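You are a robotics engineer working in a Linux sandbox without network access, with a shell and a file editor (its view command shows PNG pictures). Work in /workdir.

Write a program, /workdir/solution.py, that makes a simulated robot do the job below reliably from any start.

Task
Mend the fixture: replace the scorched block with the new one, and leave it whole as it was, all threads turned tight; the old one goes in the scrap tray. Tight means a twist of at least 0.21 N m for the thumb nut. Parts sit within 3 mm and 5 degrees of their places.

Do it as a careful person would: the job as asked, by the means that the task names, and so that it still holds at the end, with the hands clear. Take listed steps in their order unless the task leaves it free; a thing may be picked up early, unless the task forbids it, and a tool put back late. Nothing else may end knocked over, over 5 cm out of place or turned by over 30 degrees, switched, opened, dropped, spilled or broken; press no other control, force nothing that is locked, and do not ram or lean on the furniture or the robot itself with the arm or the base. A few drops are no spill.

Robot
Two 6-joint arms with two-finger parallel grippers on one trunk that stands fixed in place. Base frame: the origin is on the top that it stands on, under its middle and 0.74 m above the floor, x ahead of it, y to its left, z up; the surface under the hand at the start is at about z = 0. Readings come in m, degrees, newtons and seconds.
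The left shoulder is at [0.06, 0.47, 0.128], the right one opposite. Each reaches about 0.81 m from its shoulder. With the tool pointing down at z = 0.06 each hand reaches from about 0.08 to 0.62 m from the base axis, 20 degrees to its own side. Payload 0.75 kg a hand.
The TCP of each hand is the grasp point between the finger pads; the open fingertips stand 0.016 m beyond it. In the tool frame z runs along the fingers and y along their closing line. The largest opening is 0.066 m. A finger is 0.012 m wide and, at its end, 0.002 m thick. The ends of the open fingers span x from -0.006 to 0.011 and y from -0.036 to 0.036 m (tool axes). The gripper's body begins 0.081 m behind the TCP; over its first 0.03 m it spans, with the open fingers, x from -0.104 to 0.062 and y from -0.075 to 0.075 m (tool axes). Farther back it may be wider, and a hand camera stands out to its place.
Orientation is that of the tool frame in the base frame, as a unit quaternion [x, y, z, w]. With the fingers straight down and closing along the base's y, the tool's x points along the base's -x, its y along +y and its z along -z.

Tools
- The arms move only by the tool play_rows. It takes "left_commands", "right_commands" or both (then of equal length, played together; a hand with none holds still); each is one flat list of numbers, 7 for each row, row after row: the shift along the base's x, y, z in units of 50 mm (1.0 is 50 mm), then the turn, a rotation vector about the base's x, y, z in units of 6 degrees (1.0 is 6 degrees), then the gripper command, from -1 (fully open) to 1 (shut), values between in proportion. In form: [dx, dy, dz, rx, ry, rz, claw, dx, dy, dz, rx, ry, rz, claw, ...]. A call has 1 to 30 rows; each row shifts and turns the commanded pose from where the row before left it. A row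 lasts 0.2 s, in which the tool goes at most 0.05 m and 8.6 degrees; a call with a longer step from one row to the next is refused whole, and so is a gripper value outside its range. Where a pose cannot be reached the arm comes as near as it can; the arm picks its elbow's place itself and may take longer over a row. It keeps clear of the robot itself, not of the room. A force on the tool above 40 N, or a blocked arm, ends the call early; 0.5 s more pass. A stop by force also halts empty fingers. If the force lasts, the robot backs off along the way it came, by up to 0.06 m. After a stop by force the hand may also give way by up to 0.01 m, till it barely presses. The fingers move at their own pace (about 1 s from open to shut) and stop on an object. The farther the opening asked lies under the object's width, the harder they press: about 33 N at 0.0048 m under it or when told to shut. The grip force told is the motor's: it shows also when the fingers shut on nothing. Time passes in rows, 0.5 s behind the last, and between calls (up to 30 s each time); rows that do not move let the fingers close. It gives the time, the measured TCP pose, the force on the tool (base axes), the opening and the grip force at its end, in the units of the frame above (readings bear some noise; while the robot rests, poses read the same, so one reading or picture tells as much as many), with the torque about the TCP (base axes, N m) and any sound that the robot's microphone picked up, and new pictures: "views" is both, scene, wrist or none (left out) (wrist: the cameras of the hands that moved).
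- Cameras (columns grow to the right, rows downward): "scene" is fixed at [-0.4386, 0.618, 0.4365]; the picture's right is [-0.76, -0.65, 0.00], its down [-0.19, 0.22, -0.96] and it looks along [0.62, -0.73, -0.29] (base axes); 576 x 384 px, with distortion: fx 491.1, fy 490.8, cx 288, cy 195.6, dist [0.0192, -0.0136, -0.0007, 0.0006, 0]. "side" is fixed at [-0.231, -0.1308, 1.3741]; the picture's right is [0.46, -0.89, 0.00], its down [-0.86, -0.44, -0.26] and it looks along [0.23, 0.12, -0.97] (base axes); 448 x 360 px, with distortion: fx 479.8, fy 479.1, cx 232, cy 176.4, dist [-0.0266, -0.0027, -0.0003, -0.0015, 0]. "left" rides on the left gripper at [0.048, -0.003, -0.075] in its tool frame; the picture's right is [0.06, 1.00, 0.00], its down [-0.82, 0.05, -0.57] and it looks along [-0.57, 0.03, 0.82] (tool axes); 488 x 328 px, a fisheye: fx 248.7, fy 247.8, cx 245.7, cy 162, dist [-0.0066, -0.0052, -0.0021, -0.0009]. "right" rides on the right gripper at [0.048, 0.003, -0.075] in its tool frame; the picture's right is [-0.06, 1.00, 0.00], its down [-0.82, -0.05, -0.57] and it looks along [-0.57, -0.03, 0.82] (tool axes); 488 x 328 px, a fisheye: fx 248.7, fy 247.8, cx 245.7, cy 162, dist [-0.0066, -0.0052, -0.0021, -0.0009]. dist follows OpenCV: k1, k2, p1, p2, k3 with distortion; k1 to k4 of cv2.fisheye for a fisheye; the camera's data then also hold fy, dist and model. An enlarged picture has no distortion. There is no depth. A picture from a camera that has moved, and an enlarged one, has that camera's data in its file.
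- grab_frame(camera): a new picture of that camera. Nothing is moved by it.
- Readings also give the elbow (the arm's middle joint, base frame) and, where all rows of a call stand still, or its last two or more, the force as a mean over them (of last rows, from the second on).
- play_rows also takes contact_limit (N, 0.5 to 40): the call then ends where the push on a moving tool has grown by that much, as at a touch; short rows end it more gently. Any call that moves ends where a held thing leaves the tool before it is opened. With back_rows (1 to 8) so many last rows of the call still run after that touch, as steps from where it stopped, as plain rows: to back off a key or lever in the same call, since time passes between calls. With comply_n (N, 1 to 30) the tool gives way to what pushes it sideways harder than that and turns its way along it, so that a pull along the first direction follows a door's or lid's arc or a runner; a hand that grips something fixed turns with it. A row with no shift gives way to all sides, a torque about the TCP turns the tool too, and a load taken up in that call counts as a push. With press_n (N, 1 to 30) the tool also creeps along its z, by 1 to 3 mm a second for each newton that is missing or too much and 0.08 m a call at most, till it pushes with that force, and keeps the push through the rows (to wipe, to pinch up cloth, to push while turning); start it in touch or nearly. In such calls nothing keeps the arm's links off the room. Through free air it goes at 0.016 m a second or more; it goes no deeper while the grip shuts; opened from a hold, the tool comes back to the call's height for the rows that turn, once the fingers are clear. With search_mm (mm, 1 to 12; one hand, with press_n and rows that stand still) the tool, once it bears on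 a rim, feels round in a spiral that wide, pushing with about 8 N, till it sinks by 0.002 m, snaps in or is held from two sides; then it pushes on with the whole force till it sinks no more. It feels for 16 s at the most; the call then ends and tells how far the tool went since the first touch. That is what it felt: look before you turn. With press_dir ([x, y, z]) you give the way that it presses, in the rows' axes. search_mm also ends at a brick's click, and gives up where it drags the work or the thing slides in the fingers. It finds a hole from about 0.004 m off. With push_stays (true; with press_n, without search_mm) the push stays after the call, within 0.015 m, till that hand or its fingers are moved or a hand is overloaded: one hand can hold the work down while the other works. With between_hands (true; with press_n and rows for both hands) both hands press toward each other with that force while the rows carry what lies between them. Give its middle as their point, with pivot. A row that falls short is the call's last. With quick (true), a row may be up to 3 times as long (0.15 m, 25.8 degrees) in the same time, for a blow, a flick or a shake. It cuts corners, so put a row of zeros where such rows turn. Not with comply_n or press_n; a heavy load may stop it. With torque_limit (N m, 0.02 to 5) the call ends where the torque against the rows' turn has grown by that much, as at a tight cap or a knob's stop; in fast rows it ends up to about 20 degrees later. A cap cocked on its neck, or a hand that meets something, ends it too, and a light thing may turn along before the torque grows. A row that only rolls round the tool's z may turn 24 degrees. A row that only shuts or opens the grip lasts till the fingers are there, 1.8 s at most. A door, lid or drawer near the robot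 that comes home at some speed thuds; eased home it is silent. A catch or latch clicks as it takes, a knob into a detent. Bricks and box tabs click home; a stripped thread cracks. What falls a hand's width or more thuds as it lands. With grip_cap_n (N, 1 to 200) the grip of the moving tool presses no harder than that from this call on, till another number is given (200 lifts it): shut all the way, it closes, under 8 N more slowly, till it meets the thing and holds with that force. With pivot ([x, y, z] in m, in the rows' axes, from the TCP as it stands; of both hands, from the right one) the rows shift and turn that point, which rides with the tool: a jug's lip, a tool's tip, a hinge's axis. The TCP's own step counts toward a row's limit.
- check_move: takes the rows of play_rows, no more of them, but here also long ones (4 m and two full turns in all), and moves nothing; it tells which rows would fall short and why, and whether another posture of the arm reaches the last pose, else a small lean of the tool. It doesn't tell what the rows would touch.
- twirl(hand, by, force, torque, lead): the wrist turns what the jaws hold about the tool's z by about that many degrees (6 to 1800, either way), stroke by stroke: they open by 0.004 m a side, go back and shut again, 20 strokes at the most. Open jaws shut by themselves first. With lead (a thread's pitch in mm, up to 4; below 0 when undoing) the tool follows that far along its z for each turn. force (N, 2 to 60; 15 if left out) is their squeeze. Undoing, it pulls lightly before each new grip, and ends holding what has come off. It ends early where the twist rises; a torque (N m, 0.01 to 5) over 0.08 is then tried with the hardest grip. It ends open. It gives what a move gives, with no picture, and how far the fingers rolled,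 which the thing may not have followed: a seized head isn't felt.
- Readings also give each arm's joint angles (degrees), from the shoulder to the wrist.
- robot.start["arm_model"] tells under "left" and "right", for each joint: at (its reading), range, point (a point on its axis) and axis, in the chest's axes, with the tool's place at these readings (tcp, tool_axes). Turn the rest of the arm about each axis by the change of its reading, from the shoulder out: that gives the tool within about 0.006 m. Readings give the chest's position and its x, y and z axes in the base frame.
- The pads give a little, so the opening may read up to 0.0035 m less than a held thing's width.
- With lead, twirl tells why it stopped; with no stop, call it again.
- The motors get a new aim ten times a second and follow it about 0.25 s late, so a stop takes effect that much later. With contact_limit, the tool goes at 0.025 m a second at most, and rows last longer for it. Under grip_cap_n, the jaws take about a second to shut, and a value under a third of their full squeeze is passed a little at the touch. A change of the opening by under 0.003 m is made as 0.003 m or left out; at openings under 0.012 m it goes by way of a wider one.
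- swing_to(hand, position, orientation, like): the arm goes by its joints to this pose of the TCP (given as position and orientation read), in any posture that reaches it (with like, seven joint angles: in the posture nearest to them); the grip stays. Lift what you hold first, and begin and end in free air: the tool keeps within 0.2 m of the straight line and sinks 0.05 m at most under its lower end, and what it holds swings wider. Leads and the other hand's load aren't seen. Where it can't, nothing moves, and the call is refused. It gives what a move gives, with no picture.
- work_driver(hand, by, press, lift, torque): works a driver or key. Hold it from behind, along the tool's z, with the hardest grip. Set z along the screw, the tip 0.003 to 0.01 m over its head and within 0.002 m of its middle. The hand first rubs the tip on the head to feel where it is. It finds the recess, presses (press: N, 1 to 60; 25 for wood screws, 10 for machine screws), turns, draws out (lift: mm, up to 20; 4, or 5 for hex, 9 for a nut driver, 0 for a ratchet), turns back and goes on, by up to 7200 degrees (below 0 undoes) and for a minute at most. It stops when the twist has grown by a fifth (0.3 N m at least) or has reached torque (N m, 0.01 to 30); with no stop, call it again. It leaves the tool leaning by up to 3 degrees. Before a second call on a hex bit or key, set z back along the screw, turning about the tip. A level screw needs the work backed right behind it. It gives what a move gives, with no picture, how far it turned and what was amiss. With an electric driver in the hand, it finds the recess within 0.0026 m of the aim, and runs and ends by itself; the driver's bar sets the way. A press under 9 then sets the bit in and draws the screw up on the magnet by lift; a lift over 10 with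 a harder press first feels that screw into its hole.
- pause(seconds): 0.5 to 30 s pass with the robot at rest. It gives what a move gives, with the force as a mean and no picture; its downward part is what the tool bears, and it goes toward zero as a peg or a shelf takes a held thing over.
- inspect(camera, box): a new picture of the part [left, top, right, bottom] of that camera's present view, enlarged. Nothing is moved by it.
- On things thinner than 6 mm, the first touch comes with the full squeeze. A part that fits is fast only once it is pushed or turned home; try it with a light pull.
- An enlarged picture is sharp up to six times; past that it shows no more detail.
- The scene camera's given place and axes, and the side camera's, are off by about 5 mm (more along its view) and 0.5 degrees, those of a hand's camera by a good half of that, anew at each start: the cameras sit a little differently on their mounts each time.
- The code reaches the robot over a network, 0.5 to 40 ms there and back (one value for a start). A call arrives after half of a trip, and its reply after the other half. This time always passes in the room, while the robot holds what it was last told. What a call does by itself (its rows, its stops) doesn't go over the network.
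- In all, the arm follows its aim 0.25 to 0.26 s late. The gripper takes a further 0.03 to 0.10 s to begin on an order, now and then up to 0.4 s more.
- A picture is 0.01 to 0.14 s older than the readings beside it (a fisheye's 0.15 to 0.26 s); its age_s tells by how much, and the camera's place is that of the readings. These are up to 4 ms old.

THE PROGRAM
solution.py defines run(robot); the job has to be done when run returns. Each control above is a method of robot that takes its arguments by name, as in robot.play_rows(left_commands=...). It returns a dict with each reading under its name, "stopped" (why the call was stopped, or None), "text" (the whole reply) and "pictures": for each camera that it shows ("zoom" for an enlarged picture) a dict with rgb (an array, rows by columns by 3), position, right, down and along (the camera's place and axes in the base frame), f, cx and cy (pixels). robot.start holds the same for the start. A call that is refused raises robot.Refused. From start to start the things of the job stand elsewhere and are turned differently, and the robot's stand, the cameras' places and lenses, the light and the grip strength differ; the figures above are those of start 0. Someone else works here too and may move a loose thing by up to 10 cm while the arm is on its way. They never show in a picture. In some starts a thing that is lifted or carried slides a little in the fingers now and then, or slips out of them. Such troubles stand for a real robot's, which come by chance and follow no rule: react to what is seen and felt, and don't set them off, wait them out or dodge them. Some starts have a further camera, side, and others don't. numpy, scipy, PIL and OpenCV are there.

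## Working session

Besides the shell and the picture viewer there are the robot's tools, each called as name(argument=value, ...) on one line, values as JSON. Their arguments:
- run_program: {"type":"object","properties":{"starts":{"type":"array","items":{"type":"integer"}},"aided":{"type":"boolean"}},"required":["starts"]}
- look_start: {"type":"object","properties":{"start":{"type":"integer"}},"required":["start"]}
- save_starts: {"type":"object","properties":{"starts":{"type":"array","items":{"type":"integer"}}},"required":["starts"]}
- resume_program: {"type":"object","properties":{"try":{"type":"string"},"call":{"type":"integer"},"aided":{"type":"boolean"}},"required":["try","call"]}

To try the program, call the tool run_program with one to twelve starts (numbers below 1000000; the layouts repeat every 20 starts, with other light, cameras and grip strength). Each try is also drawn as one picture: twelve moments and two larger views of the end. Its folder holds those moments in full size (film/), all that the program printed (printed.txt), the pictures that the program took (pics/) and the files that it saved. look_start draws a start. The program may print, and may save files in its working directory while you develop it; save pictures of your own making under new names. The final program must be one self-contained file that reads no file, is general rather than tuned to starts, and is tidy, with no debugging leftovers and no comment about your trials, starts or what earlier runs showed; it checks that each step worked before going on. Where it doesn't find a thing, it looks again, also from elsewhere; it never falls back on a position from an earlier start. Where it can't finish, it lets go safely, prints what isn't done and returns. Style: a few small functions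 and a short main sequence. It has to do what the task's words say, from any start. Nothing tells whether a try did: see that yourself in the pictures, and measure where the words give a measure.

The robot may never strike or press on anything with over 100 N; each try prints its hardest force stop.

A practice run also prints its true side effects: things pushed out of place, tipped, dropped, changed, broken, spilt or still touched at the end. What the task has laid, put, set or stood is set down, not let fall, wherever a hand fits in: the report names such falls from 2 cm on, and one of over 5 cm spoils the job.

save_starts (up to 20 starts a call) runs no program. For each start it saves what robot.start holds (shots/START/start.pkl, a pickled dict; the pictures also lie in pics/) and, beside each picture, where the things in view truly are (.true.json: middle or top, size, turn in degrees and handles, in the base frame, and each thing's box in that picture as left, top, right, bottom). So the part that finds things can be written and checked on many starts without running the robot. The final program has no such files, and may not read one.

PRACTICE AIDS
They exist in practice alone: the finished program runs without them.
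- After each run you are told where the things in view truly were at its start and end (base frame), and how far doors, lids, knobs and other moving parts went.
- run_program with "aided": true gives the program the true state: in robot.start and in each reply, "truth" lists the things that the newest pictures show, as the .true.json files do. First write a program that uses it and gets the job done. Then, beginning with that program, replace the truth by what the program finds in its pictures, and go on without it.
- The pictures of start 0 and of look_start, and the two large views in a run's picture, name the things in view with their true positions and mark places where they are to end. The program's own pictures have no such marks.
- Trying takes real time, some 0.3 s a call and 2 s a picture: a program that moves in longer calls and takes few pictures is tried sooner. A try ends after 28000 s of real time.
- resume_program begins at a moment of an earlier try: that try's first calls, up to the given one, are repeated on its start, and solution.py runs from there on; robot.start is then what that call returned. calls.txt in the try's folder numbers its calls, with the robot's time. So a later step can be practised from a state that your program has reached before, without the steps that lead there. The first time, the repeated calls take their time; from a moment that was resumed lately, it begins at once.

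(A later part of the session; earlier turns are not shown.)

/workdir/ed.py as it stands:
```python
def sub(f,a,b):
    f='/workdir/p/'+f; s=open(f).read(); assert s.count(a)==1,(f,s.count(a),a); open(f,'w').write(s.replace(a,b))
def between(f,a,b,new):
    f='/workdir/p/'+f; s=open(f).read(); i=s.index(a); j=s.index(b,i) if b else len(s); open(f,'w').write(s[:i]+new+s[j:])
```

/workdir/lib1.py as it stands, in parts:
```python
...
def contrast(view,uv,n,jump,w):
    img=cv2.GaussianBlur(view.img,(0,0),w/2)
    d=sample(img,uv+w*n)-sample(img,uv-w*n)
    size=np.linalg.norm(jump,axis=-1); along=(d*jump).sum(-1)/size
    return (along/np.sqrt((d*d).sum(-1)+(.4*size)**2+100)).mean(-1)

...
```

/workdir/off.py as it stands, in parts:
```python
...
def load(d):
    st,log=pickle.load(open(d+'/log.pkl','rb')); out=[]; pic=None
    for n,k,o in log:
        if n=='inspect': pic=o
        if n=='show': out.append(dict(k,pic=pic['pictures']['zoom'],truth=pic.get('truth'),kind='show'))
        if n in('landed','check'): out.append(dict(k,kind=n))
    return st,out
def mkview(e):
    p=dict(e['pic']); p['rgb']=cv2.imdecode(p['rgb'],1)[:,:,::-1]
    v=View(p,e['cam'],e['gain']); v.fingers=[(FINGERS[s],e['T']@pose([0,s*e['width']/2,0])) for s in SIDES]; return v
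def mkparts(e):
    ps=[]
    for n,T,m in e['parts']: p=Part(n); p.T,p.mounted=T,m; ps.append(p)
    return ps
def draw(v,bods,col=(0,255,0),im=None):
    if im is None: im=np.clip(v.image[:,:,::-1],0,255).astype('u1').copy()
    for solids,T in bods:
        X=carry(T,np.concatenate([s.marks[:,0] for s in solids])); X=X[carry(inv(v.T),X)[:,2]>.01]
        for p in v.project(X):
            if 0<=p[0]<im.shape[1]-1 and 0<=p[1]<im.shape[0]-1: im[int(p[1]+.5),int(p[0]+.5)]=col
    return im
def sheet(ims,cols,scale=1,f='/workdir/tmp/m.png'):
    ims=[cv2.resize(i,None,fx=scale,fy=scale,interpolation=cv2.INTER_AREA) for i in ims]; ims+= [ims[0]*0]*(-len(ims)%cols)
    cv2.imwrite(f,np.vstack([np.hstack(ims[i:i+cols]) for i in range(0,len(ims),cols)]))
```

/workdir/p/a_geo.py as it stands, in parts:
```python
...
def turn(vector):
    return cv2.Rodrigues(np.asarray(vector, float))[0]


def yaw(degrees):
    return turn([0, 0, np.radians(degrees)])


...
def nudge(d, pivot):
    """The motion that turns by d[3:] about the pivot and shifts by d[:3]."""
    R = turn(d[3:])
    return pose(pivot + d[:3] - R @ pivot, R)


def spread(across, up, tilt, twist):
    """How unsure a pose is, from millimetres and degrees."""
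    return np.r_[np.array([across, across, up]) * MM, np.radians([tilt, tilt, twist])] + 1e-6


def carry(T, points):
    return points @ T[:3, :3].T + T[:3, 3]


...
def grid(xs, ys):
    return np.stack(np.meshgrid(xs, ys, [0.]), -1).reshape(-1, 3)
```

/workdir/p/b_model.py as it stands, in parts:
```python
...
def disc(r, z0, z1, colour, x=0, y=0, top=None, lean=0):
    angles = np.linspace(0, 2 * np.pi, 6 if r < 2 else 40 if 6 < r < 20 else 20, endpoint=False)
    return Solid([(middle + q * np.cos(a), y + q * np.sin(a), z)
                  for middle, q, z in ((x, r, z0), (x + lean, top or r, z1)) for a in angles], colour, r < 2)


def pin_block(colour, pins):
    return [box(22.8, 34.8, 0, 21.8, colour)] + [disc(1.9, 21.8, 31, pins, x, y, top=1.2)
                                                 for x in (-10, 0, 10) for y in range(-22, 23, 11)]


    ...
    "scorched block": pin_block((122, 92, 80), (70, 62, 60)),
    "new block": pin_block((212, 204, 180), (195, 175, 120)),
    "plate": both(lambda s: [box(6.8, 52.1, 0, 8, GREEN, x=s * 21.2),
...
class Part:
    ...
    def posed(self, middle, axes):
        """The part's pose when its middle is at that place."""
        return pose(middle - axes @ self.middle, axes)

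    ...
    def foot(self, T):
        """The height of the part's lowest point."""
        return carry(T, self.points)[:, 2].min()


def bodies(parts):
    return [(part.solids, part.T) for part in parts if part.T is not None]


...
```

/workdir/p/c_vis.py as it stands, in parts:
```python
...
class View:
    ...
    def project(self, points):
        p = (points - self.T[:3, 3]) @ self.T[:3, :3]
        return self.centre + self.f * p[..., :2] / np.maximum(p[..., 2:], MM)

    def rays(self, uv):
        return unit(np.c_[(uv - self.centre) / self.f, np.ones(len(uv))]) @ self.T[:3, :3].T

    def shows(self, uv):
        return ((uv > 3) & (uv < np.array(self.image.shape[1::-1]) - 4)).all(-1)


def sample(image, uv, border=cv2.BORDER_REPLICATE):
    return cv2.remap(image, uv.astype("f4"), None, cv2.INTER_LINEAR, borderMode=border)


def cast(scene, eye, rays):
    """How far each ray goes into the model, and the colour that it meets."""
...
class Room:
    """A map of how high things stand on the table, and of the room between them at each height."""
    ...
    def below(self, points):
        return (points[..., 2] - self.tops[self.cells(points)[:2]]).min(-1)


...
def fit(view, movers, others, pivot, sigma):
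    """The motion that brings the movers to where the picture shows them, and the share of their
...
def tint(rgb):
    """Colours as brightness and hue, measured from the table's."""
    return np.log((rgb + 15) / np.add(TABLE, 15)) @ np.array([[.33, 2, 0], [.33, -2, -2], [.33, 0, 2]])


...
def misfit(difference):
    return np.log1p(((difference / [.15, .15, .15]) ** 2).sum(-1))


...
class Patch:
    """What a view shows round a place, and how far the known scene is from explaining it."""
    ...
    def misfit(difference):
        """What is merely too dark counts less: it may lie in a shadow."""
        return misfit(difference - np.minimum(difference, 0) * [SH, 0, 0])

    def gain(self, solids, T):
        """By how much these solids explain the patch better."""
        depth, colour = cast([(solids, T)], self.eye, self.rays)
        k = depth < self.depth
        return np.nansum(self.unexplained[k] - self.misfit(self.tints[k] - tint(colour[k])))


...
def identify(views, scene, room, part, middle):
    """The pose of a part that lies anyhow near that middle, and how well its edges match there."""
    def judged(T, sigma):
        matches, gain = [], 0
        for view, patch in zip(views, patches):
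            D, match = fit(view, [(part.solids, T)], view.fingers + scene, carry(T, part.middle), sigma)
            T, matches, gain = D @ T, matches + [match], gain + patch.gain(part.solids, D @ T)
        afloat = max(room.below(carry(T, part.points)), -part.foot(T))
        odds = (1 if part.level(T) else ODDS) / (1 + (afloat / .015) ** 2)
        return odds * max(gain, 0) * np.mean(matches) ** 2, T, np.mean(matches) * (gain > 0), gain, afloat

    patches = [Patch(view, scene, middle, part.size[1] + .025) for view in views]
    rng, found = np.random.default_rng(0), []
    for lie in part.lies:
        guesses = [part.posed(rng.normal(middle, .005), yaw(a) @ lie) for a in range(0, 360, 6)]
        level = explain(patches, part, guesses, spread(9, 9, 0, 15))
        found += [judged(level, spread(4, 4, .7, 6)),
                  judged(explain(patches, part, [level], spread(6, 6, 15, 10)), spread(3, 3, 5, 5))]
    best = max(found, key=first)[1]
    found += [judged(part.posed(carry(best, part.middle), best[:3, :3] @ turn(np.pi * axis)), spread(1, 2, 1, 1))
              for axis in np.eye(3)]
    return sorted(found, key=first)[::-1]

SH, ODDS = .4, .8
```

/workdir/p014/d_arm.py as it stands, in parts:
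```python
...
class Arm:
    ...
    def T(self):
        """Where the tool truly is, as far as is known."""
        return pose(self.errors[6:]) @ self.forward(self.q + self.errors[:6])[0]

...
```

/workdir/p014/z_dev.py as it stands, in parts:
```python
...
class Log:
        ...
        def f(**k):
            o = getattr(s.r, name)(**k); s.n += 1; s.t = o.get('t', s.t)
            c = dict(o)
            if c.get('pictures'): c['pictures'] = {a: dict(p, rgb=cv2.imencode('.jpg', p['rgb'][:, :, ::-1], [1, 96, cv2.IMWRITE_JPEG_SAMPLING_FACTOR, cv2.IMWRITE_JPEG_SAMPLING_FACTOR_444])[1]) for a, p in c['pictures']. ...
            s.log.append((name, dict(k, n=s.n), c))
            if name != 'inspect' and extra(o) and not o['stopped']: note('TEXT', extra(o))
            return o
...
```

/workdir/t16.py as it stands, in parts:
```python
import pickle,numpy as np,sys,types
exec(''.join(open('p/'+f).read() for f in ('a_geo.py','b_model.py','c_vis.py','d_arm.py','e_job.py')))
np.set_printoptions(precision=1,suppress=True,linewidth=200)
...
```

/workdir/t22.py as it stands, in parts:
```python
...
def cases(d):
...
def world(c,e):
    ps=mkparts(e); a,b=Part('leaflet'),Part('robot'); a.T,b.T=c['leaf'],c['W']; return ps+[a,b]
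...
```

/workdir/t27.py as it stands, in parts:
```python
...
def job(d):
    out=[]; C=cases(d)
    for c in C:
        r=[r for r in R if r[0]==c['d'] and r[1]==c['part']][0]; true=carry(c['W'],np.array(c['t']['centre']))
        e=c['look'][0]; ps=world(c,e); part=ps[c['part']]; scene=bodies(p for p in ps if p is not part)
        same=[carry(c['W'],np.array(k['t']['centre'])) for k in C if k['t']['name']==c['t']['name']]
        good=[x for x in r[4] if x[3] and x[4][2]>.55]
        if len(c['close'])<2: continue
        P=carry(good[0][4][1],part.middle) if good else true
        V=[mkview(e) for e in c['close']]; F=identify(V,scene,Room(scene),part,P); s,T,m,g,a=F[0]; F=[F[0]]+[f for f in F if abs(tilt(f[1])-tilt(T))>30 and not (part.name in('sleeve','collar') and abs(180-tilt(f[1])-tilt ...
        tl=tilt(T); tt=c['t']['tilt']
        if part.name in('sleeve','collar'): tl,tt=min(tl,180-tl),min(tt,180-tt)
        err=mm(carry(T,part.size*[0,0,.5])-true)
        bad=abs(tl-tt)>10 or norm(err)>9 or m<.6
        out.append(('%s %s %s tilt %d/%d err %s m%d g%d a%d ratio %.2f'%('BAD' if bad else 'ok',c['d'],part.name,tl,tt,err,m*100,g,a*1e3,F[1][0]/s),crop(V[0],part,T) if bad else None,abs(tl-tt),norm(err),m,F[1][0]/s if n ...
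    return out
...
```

View /workdir/tmp/m.png

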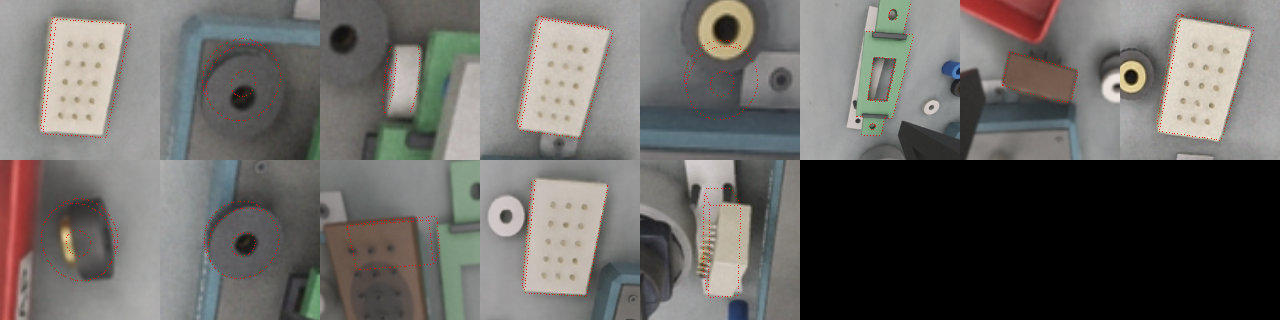

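```bash
cd /workdir; cat > t29.py <<'EOF'
from off import *
ims=[]
for d in ('runs/014_start300','runs/014_start310'):
    st,L=load(d)
    for name in ('new block','scorched block'):
        e=[e for e in L if e.get('held')==name][0]; v=mkview(e); p=[p for p in mkparts(e) if p.name==name][0]
        D,m=fit(v,bodies([p]),v.fingers,p.T[:3,3],spread(2,2,3,2)); print(m,v.image.shape,v.f)
        ims+= [draw(v,[]), draw(v,[(p.solids,D@p.T)],(0,0,255))]
sheet([i[150:,90:430] for i in ims],4,1.2)
EOF
OMP_NUM_THREADS=1 python3 t29.py
```

```text
0.7909836065573771 (488, 488, 3) 255.8
0.6194331983805668 (488, 488, 3) 255.8
0.9037656903765691 (488, 488, 3) 255.8
0.8034188034188035 (488, 488, 3) 255.8
```

View /workdir/tmp/m.png

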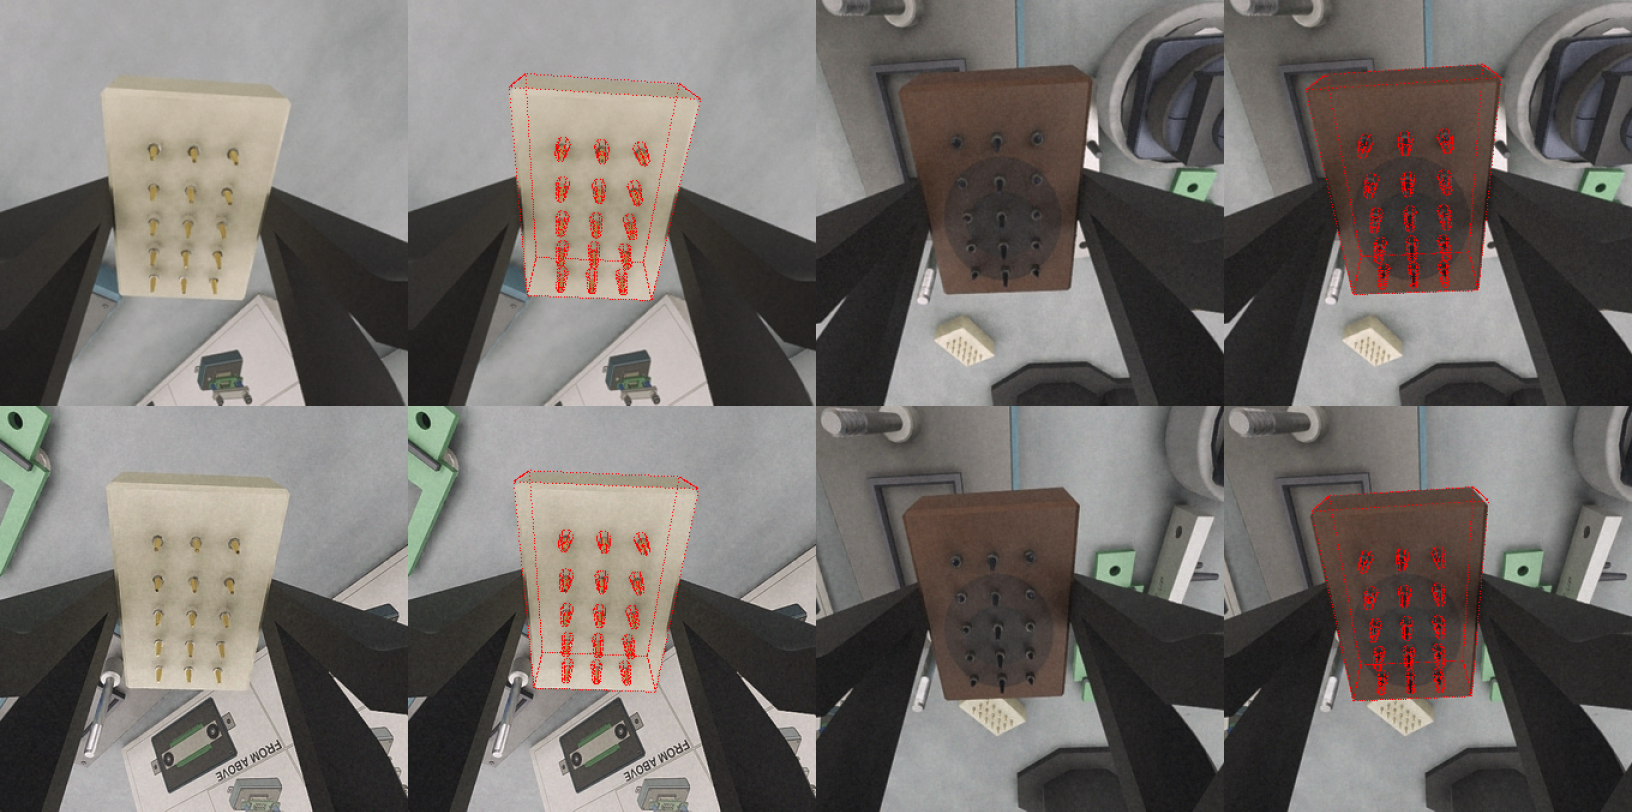

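```bash
cd /workdir; cat > tmp/e1.py <<'EOF'
from ed import *
between('c_vis.py','    best = max(found, key=first)[1]','SH, ODDS','''    s, best, match, g, a = max(found, key=first)
    flips = [part.posed(carry(best, part.middle), best[:3, :3] @ turn(np.pi * axis)) for axis in np.eye(4, 3)]
    return sorted([(sum(patch.gain(part.solids, T) for patch in patches), T, match, g, a) for T in flips], key=first)[::-1]

''')
sub('b_model.py','(195, 175, 120)','(180, 165, 125)')
sub('b_model.py','disc(1.9, 21.8, 31, pins, x, y, top=1.2)','disc(1.8, 21.8, 31, pins, x, y, top=.8)')
EOF
PYTHONPATH=. python3 tmp/e1.py
sed -i 's/o\[5\]>.8/o[5]>.95/' t27.py
export OMP_NUM_THREADS=1; time python3 t27.py 2>/dev/null
```

```text
ok 300 bridge tilt 179/180 err [-0.  -0.5 -0.9] m84 g614 a1 ratio 0.95
BAD 300 scorched block tilt 178/0 err [ -0.9   1.  -14.3] m98 g3963 a1 ratio 0.98
BAD 300 new block tilt 175/0 err [ 0.8  0.9 -5.5] m97 g1119 a1 ratio 0.83
BAD 301 nut tilt 0/0 err [  5.2   0.7 -25.6] m0 g0 a-19 ratio nan
BAD 301 collar tilt 87/83 err [  1.5  -1.  -12.1] m42 g298 a-32 ratio 0.00
BAD 301 bridge tilt 0/180 err [  0.1   0.3 -25.3] m87 g484 a1 ratio 0.95
BAD 301 new block tilt 179/0 err [ 0.5  0.  -6.1] m87 g458 a5 ratio 0.60
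BAD 302 nut tilt 0/174 err [  8.2 -28.6 -44.1] m28 g68 a42 ratio -8.16
ok 302 bridge tilt 179/180 err [-0.7 -0.  -0.5] m78 g465 a0 ratio 0.99
BAD 302 scorched block tilt 179/0 err [ -0.6   4.1 -11.6] m100 g4039 a-1 ratio 0.98
ok 303 bridge tilt 179/180 err [-0.1  0.  -0.3] m80 g595 a0 ratio 0.99
ok 303 scorched block tilt 9/8 err [-1.2  0.3 -0.8] m94 g345 a1 ratio 1.00
BAD 303 new block tilt 177/0 err [ 1.   1.1 -7.7] m97 g1189 a0 ratio 0.86
ok 305 scorched block tilt 119/121 err [-0.2  0.2 -1.3] m71 g1763 a1 ratio 0.97
ok 307 bridge tilt 179/180 err [-0.4  0.2 -0.8] m81 g447 a1 ratio 0.95
ok 309 bridge tilt 179/180 err [ 0.1  0.  -1.2] m83 g566 a1 ratio 0.98
BAD 309 scorched block tilt 179/0 err [  0.3   1.5 -11.2] m100 g484 a2 ratio 0.96
BAD 310 new block tilt 179/0 err [ 0.8  1.4 -7.9] m98 g1133 a1 ratio 0.86
BAD 312 nut tilt 0/90 err [ 4.8  0.7 -8.3] m41 g478 a1 ratio 0.43
BAD 312 bridge tilt 1/180 err [  0.6   0.8 -22.3] m77 g502 a0 ratio 0.96
BAD 313 nut tilt 0/0 err [-1.8 -1.6 -8.4] m0 g-165 a-7 ratio 3.45
BAD 313 scorched block tilt 179/0 err [-1.6 -1.  -7.9] m100 g4245 a1 ratio 0.99
BAD 315 scorched block tilt 90/1 err [ -6.3 -17.3 -48.9] m61 g318 a14 ratio 0.00
BAD 315 new block tilt 177/0 err [ 0.2 -0.3 -9.8] m96 g422 a9 ratio 0.63
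ok 316 bridge tilt 179/180 err [-0.7 -0.8 -0.4] m86 g539 a0 ratio 0.99
BAD 316 scorched block tilt 179/0 err [ -1.8   0.8 -13. ] m100 g3755 a0 ratio 0.97
BAD 316 new block tilt 90/90 err [ -1.2  -1.  -10.9] m59 g222 a2 ratio 0.00
94 [[ 0.04  0.56  0.79 -0.61]
 [ 0.39  1.51  0.93  0.  ]
 [ 2.53  3.45  0.99  0.94]
 [ 8.1   5.62  1.    1.  ]]
real	2m49.861s
user	4m52.785s
sys	0m3.237s
```

```bash
cd /workdir; cat > t30.py <<'EOF'
from t26 import *
ims=[]
for d,name in (('301','new block'),('315','new block'),('300','new block'),('309','scorched block'),('312','bridge'),('301','bridge'),('312','nut'),('313','nut')):
  for c in cases('runs/014_start'+d):
    e=c['look'][0]; ps=world(c,e); part=ps[c['part']]
    if part.name!=name or len(c['close'])<2: continue
    scene=bodies(p for p in ps if p is not part); V=[mkview(e) for e in c['close']]; true=carry(c['W'],np.array(c['t']['centre']))
    F=identify(V,scene,Room(scene),part,true); T=min((f[1] for f in F),key=lambda T:abs(np.degrees(np.arccos(T[2,2]))-c['t']['tilt']))
    v=V[1]; r=part.size[1]+.02; s=np.linspace(-r,r,150); uv=v.project(true+grid(s,s)@v.T[:3,:3].T)
    a=sample(v.image,uv.reshape(150,150,2)); b=np.nan_to_num(cast(scene+[(part.solids,T)],v.T[:3,3],v.rays(uv))[1]).reshape(150,150,3)
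    ims.append(np.clip(np.vstack([a,b]),0,255).astype('u1')[:,:,::-1])
sheet(ims,10)
EOF
OMP_NUM_THREADS=1 python3 t30.py 2>&1 | tail -3
```

```text
(no output)
```

View /workdir/tmp/m.png

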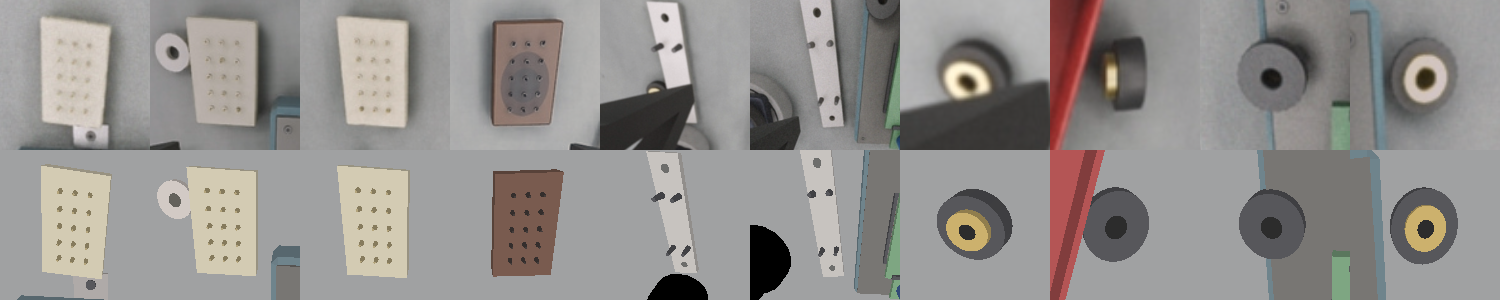

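```bash
cd /workdir; cat > tmp/e1.py <<'EOF'
from ed import *
between('c_vis.py','class Patch:',None,'''class Patch:
    """What a view shows round a place, beside what the known scene leads one to expect there."""

    def __init__(self, view, scene, middle, radius):
        steps = np.linspace(-radius, radius, 98)
        uv = view.project(middle + grid(steps, steps) @ view.T[:3, :3].T)
        self.eye, self.rays = view.T[:3, 3], view.rays(uv)
        depth, colour = cast(view.fingers + scene, self.eye, self.rays)
        self.depth, self.known = depth * view.shows(uv), tint(colour)
        self.seen = tint(sample(cv2.GaussianBlur(view.image, (0, 0), .3 + .3 * norm(uv[1] - uv[0])), uv[None])[0])
        self.seen -= np.nanmedian(np.vstack([self.seen - self.known, [0, 0, 0]]), 0).clip(-.15, .15)

    def painted(self, solids, T, every=1):
        depth, colour = cast([(solids, T)], self.eye, self.rays[::every])
        return np.where((depth < self.depth[::every])[:, None], tint(colour), self.known[::every])

    def colour_gain(self, solids, T):
        """How much better the colours agree with these solids added. What is too dark may be in shadow."""
        without, added = (misfit(d - np.minimum(d, 0) * [SH, 0, 0])
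                          for d in self.seen[::4] - [self.known[::4], self.painted(solids, T, 4)])
        return np.nansum(without - added)

    def detail_gain(self, solids, T):
        """How much better the fine pattern of light and dark agrees with these solids added."""
        layers = np.c_[self.seen[:, 0], self.known[:, 0], self.painted(solids, T)[:, 0]].reshape(98, 98, 3)
        seen, without, added = np.tanh((cv2.blur(layers, (3, 3)) - cv2.blur(layers, (7, 7))) / SG).T
        return np.nansum((added - without) * seen - PR * (np.abs(added) - np.abs(without)))


def explain(patches, part, guesses, sigma):
    """Search at random, from the best of these guesses on, for the pose that best explains the patches."""
    def tried(T):
        return sum(patch.colour_gain(part.solids, T) for patch in patches), T
    rng = np.random.default_rng(0)
    gain, T = max(map(tried, guesses), key=first)
    for scale in np.geomspace(1, .12, 200):
        step = rng.normal(0, sigma) * scale * (rng.random(6) < .6)
        gain, T = max((gain, T), tried(nudge(step, carry(T, part.middle)) @ T), key=first)
    return T


def identify(views, scene, room, part, middle):
    """The pose of a part that lies anyhow near that middle, and how well its edges match there."""
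    def judged(T, sigma):
        matches, gain, cg = [], 0, 0
        for view, patch in zip(views, patches):
            D, match = fit(view, [(part.solids, T)], view.fingers + scene, carry(T, part.middle), sigma)
            T, matches, gain = D @ T, matches + [match], gain + patch.detail_gain(part.solids, D @ T)
            cg += patch.colour_gain(part.solids, T)
        afloat = max(room.below(carry(T, part.points)), -part.foot(T))
        odds = (1 if part.level(T) else ODDS) / (1 + (afloat / .015) ** 2)
        return odds * gain * np.mean(matches), T, np.mean(matches) * (gain > 0), gain, afloat, cg

    patches = [Patch(view, scene, middle, part.size[1] + .02) for view in views]
    rng, found = np.random.default_rng(0), []
    for lie in part.lies:
        guesses = [part.posed(rng.normal(middle, .005), yaw(a) @ lie) for a in range(0, 360, 6)]
        level = explain(patches, part, guesses, spread(9, 9, 0, 15))
        found += [judged(level, spread(4, 4, .7, 6)),
                  judged(explain(patches, part, [level], spread(6, 6, 15, 10)), spread(3, 3, 5, 5))]
    best = max(found, key=first)[1]
    found += [judged(part.posed(carry(best, part.middle), best[:3, :3] @ turn(np.pi * axis)), spread(1, 2, 1, 1))
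              for axis in np.eye(3)]
    return sorted(found, key=first)[::-1]

SH, ODDS, SG, PR = .4, .9, .03, .35

''')
EOF
PYTHONPATH=. python3 tmp/e1.py
sed -i 's/o\[5\]>.95/o[5]>.8/; s/,m,F\[1\]\[0\]\/s if \(.*\) else 0))/,m,F[1][0]\/s,g,F[0][5]))/; s/s,T,m,g,a=F\[0\]/s,T,m,g,a,_=F[0]/' t27.py
export OMP_NUM_THREADS=1; time python3 t27.py 2>&1 | grep -v Warn
```

```text
  out.append(('%s %s %s tilt %d/%d err %s m%d g%d a%d ratio %.2f'%('BAD' if bad else 'ok',c['d'],part.name,tl,tt,err,m*100,g,a*1e3,F[1][0]/s),crop(V[0],part,T) if bad else None,abs(tl-tt),norm(err),m,F[1][0]/s,g,F[0][5]))
BAD 300 sleeve tilt 89/0 err [  2.8  -5.7 -11.7] m0 g-646 a6 ratio 1.62
BAD 300 plate tilt 0/0 err [0.6 0.8 0.1] m0 g-596 a0 ratio 1.28
BAD 300 scorched block tilt 176/0 err [  0.1   0.3 -11.6] m94 g373 a8 ratio 0.28
BAD 301 nut tilt 0/0 err [  4.9  -0.6 -17.6] m0 g0 a-17 ratio nan
BAD 301 nut tilt 91/0 err [  3.8   3.8 -44.6] m0 g-378 a51 ratio 2.97
BAD 301 collar tilt 87/83 err [  1.8  -2.6 -13.6] m47 g155 a-30 ratio -0.10
BAD 301 plate tilt 179/0 err [ 2.7  1.  -4.6] m0 g-789 a3 ratio 1.20
BAD 302 sleeve tilt 83/0 err [  5.    5.4 -19.4] m0 g-746 a15 ratio 2.39
BAD 302 plate tilt 1/180 err [-0.4 -0.6  4.3] m0 g-1297 a-3 ratio 1.31
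BAD 302 scorched block tilt 176/0 err [-0.2  3.1 -9. ] m100 g470 a5 ratio 0.30
BAD 303 plate tilt 0/0 err [0.6 0.5 0.1] m0 g-744 a36 ratio 1.55
BAD 305 collar tilt 79/90 err [ 0.2 -1.7  3.3] m76 g106 a0 ratio -0.99
BAD 305 sleeve tilt 0/90 err [-0.6  3.9 -7.8] m0 g-1059 a12 ratio 1.57
BAD 305 sleeve tilt 88/90 err [-0.4  0.7 -2.8] m0 g-31 a3 ratio 3.34
BAD 305 plate tilt 0/20 err [ 1.   1.3 -2. ] m0 g-657 a-23 ratio 1.44
BAD 309 collar tilt 88/90 err [-0.3 -0.1 -0.2] m48 g558 a-44 ratio -0.05
BAD 309 plate tilt 0/164 err [-2.4 -0.4 -1.5] m0 g-1038 a-13 ratio 1.21
BAD 310 plate tilt 6/5 err [-0.1 -0.4  1.7] m0 g-772 a0 ratio 1.01
BAD 312 sleeve tilt 0/0 err [-0.   0.3 -2.1] m0 g-18 a2 ratio 9.30
BAD 312 sleeve tilt 89/90 err [ 0.6  0.4 -1.7] m0 g-6 a1 ratio 29.41
BAD 313 sleeve tilt 0/0 err [ 0.5 -0.6 -3.7] m0 g-118 a3 ratio 1.33
BAD 313 sleeve tilt 0/90 err [ 1.6 -3.3 -8.2] m0 g-926 a13 ratio 2.00
BAD 313 plate tilt 0/0 err [ 0.4  1.1 -0.4] m0 g-621 a0 ratio 1.13
BAD 313 scorched block tilt 178/0 err [-1.9 -0.8 -8.2] m96 g35 a3 ratio -5.25
BAD 315 sleeve tilt 89/0 err [ -1.4   1.  -21.9] m0 g-714 a16 ratio 1.50
BAD 315 plate tilt 174/0 err [ 0.2 -0.6 -3.1] m0 g-652 a5 ratio 1.00
BAD 315 scorched block tilt 176/1 err [ 0.2  0.6 -9.4] m88 g956 a-1 ratio 0.90
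BAD 316 plate tilt 2/0 err [ 0.2 -0.1  1.2] m0 g-698 a0 ratio 1.27
BAD 316 scorched block tilt 174/0 err [-0.5 -0.  -9.3] m95 g124 a6 ratio 0.15
BAD 316 new block tilt 89/90 err [ 12.7  16.4 -35.6] m0 g0 a23 ratio nan
83 [[   0.05    0.59    0.78   -1.07  132.35   70.18]
 [   0.71    1.74    0.93    0.    726.51  559.62]
 [   3.02    3.73    0.99    0.59 1068.   1161.33]
 [   7.61    6.37    1.      0.8  1406.82 2333.86]]
real	4m13.636s
user	7m21.377s
sys	0m3.715s
```

```bash
cd /workdir; cat > tmp/e1.py <<'EOF'
from ed import *
between('c_vis.py','''        """How much better the fine pattern''','def explain','''        """How much better the fine pattern agrees with these solids added, whatever its contrast."""
        layers = np.c_[self.seen, self.known, self.painted(solids, T)].reshape(98, 98, 9)
        ripples = (cv2.GaussianBlur(layers, (3, 3), 1) - cv2.GaussianBlur(layers, (7, 7), 2.5)).reshape(-1, 3, 3) * [1, HW, HW]
        seen, without, added = (ripples / np.hypot(norm(ripples, axis=2), SG)[..., None]).transpose(1, 2, 0)
        return np.nansum(((added - without) * seen).sum(0) - PR * (norm(added, axis=0) - norm(without, axis=0)))


''')
sub('c_vis.py','SH, ODDS, SG, PR = .4, .9, .03, .35','SH, ODDS, SG, PR, HW = .4, .9, .025, .2, .5')
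EOF
PYTHONPATH=. python3 tmp/e1.py
export OMP_NUM_THREADS=1; time python3 t27.py 2>&1 | grep -v "Warn\|append"
```

```text
ok 300 scorched block tilt 4/0 err [-0.  -0.5 -1.8] m93 g838 a0 ratio 0.85
BAD 301 nut tilt 0/0 err [  4.9  -0.6 -17.6] m0 g0 a-17 ratio nan
BAD 301 nut tilt 0/0 err [ -0.7   1.5 -11.7] m57 g153 a11 ratio -0.05
BAD 301 collar tilt 87/83 err [  1.8  -2.6 -13.6] m47 g156 a-30 ratio -0.04
ok 302 scorched block tilt 0/0 err [-0.5  4.  -2. ] m100 g991 a-1 ratio 0.93
ok 303 plate tilt 0/0 err [0.7 0.5 0.4] m95 g1125 a36 ratio 0.81
BAD 305 collar tilt 79/90 err [ 0.2 -1.7  3.3] m76 g115 a0 ratio -0.63
BAD 305 plate tilt 3/20 err [2.6 2.4 4.1] m54 g266 a-24 ratio 0.46
BAD 309 collar tilt 88/90 err [-0.3 -0.1 -0.2] m48 g629 a-44 ratio 0.12
ok 313 scorched block tilt 2/0 err [-1.6 -1.   1.2] m97 g1040 a0 ratio 0.92
ok 315 scorched block tilt 0/1 err [-0.4  0.5 -0.7] m85 g1672 a0 ratio 0.99
BAD 316 new block tilt 179/90 err [ -6.1   3.4 -37.5] m47 g167 a6 ratio 0.04
106 [[   0.05    0.55    0.78   -0.09  466.59   83.89]
 [   0.56    1.74    0.94    0.21  875.94  597.48]
 [   2.99    3.51    0.99    0.69 1242.14 1437.56]
 [   7.61    6.37    1.      0.99 1672.05 3816.3 ]]
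real	4m14.718s
user	7m31.840s
sys	0m3.745s
```

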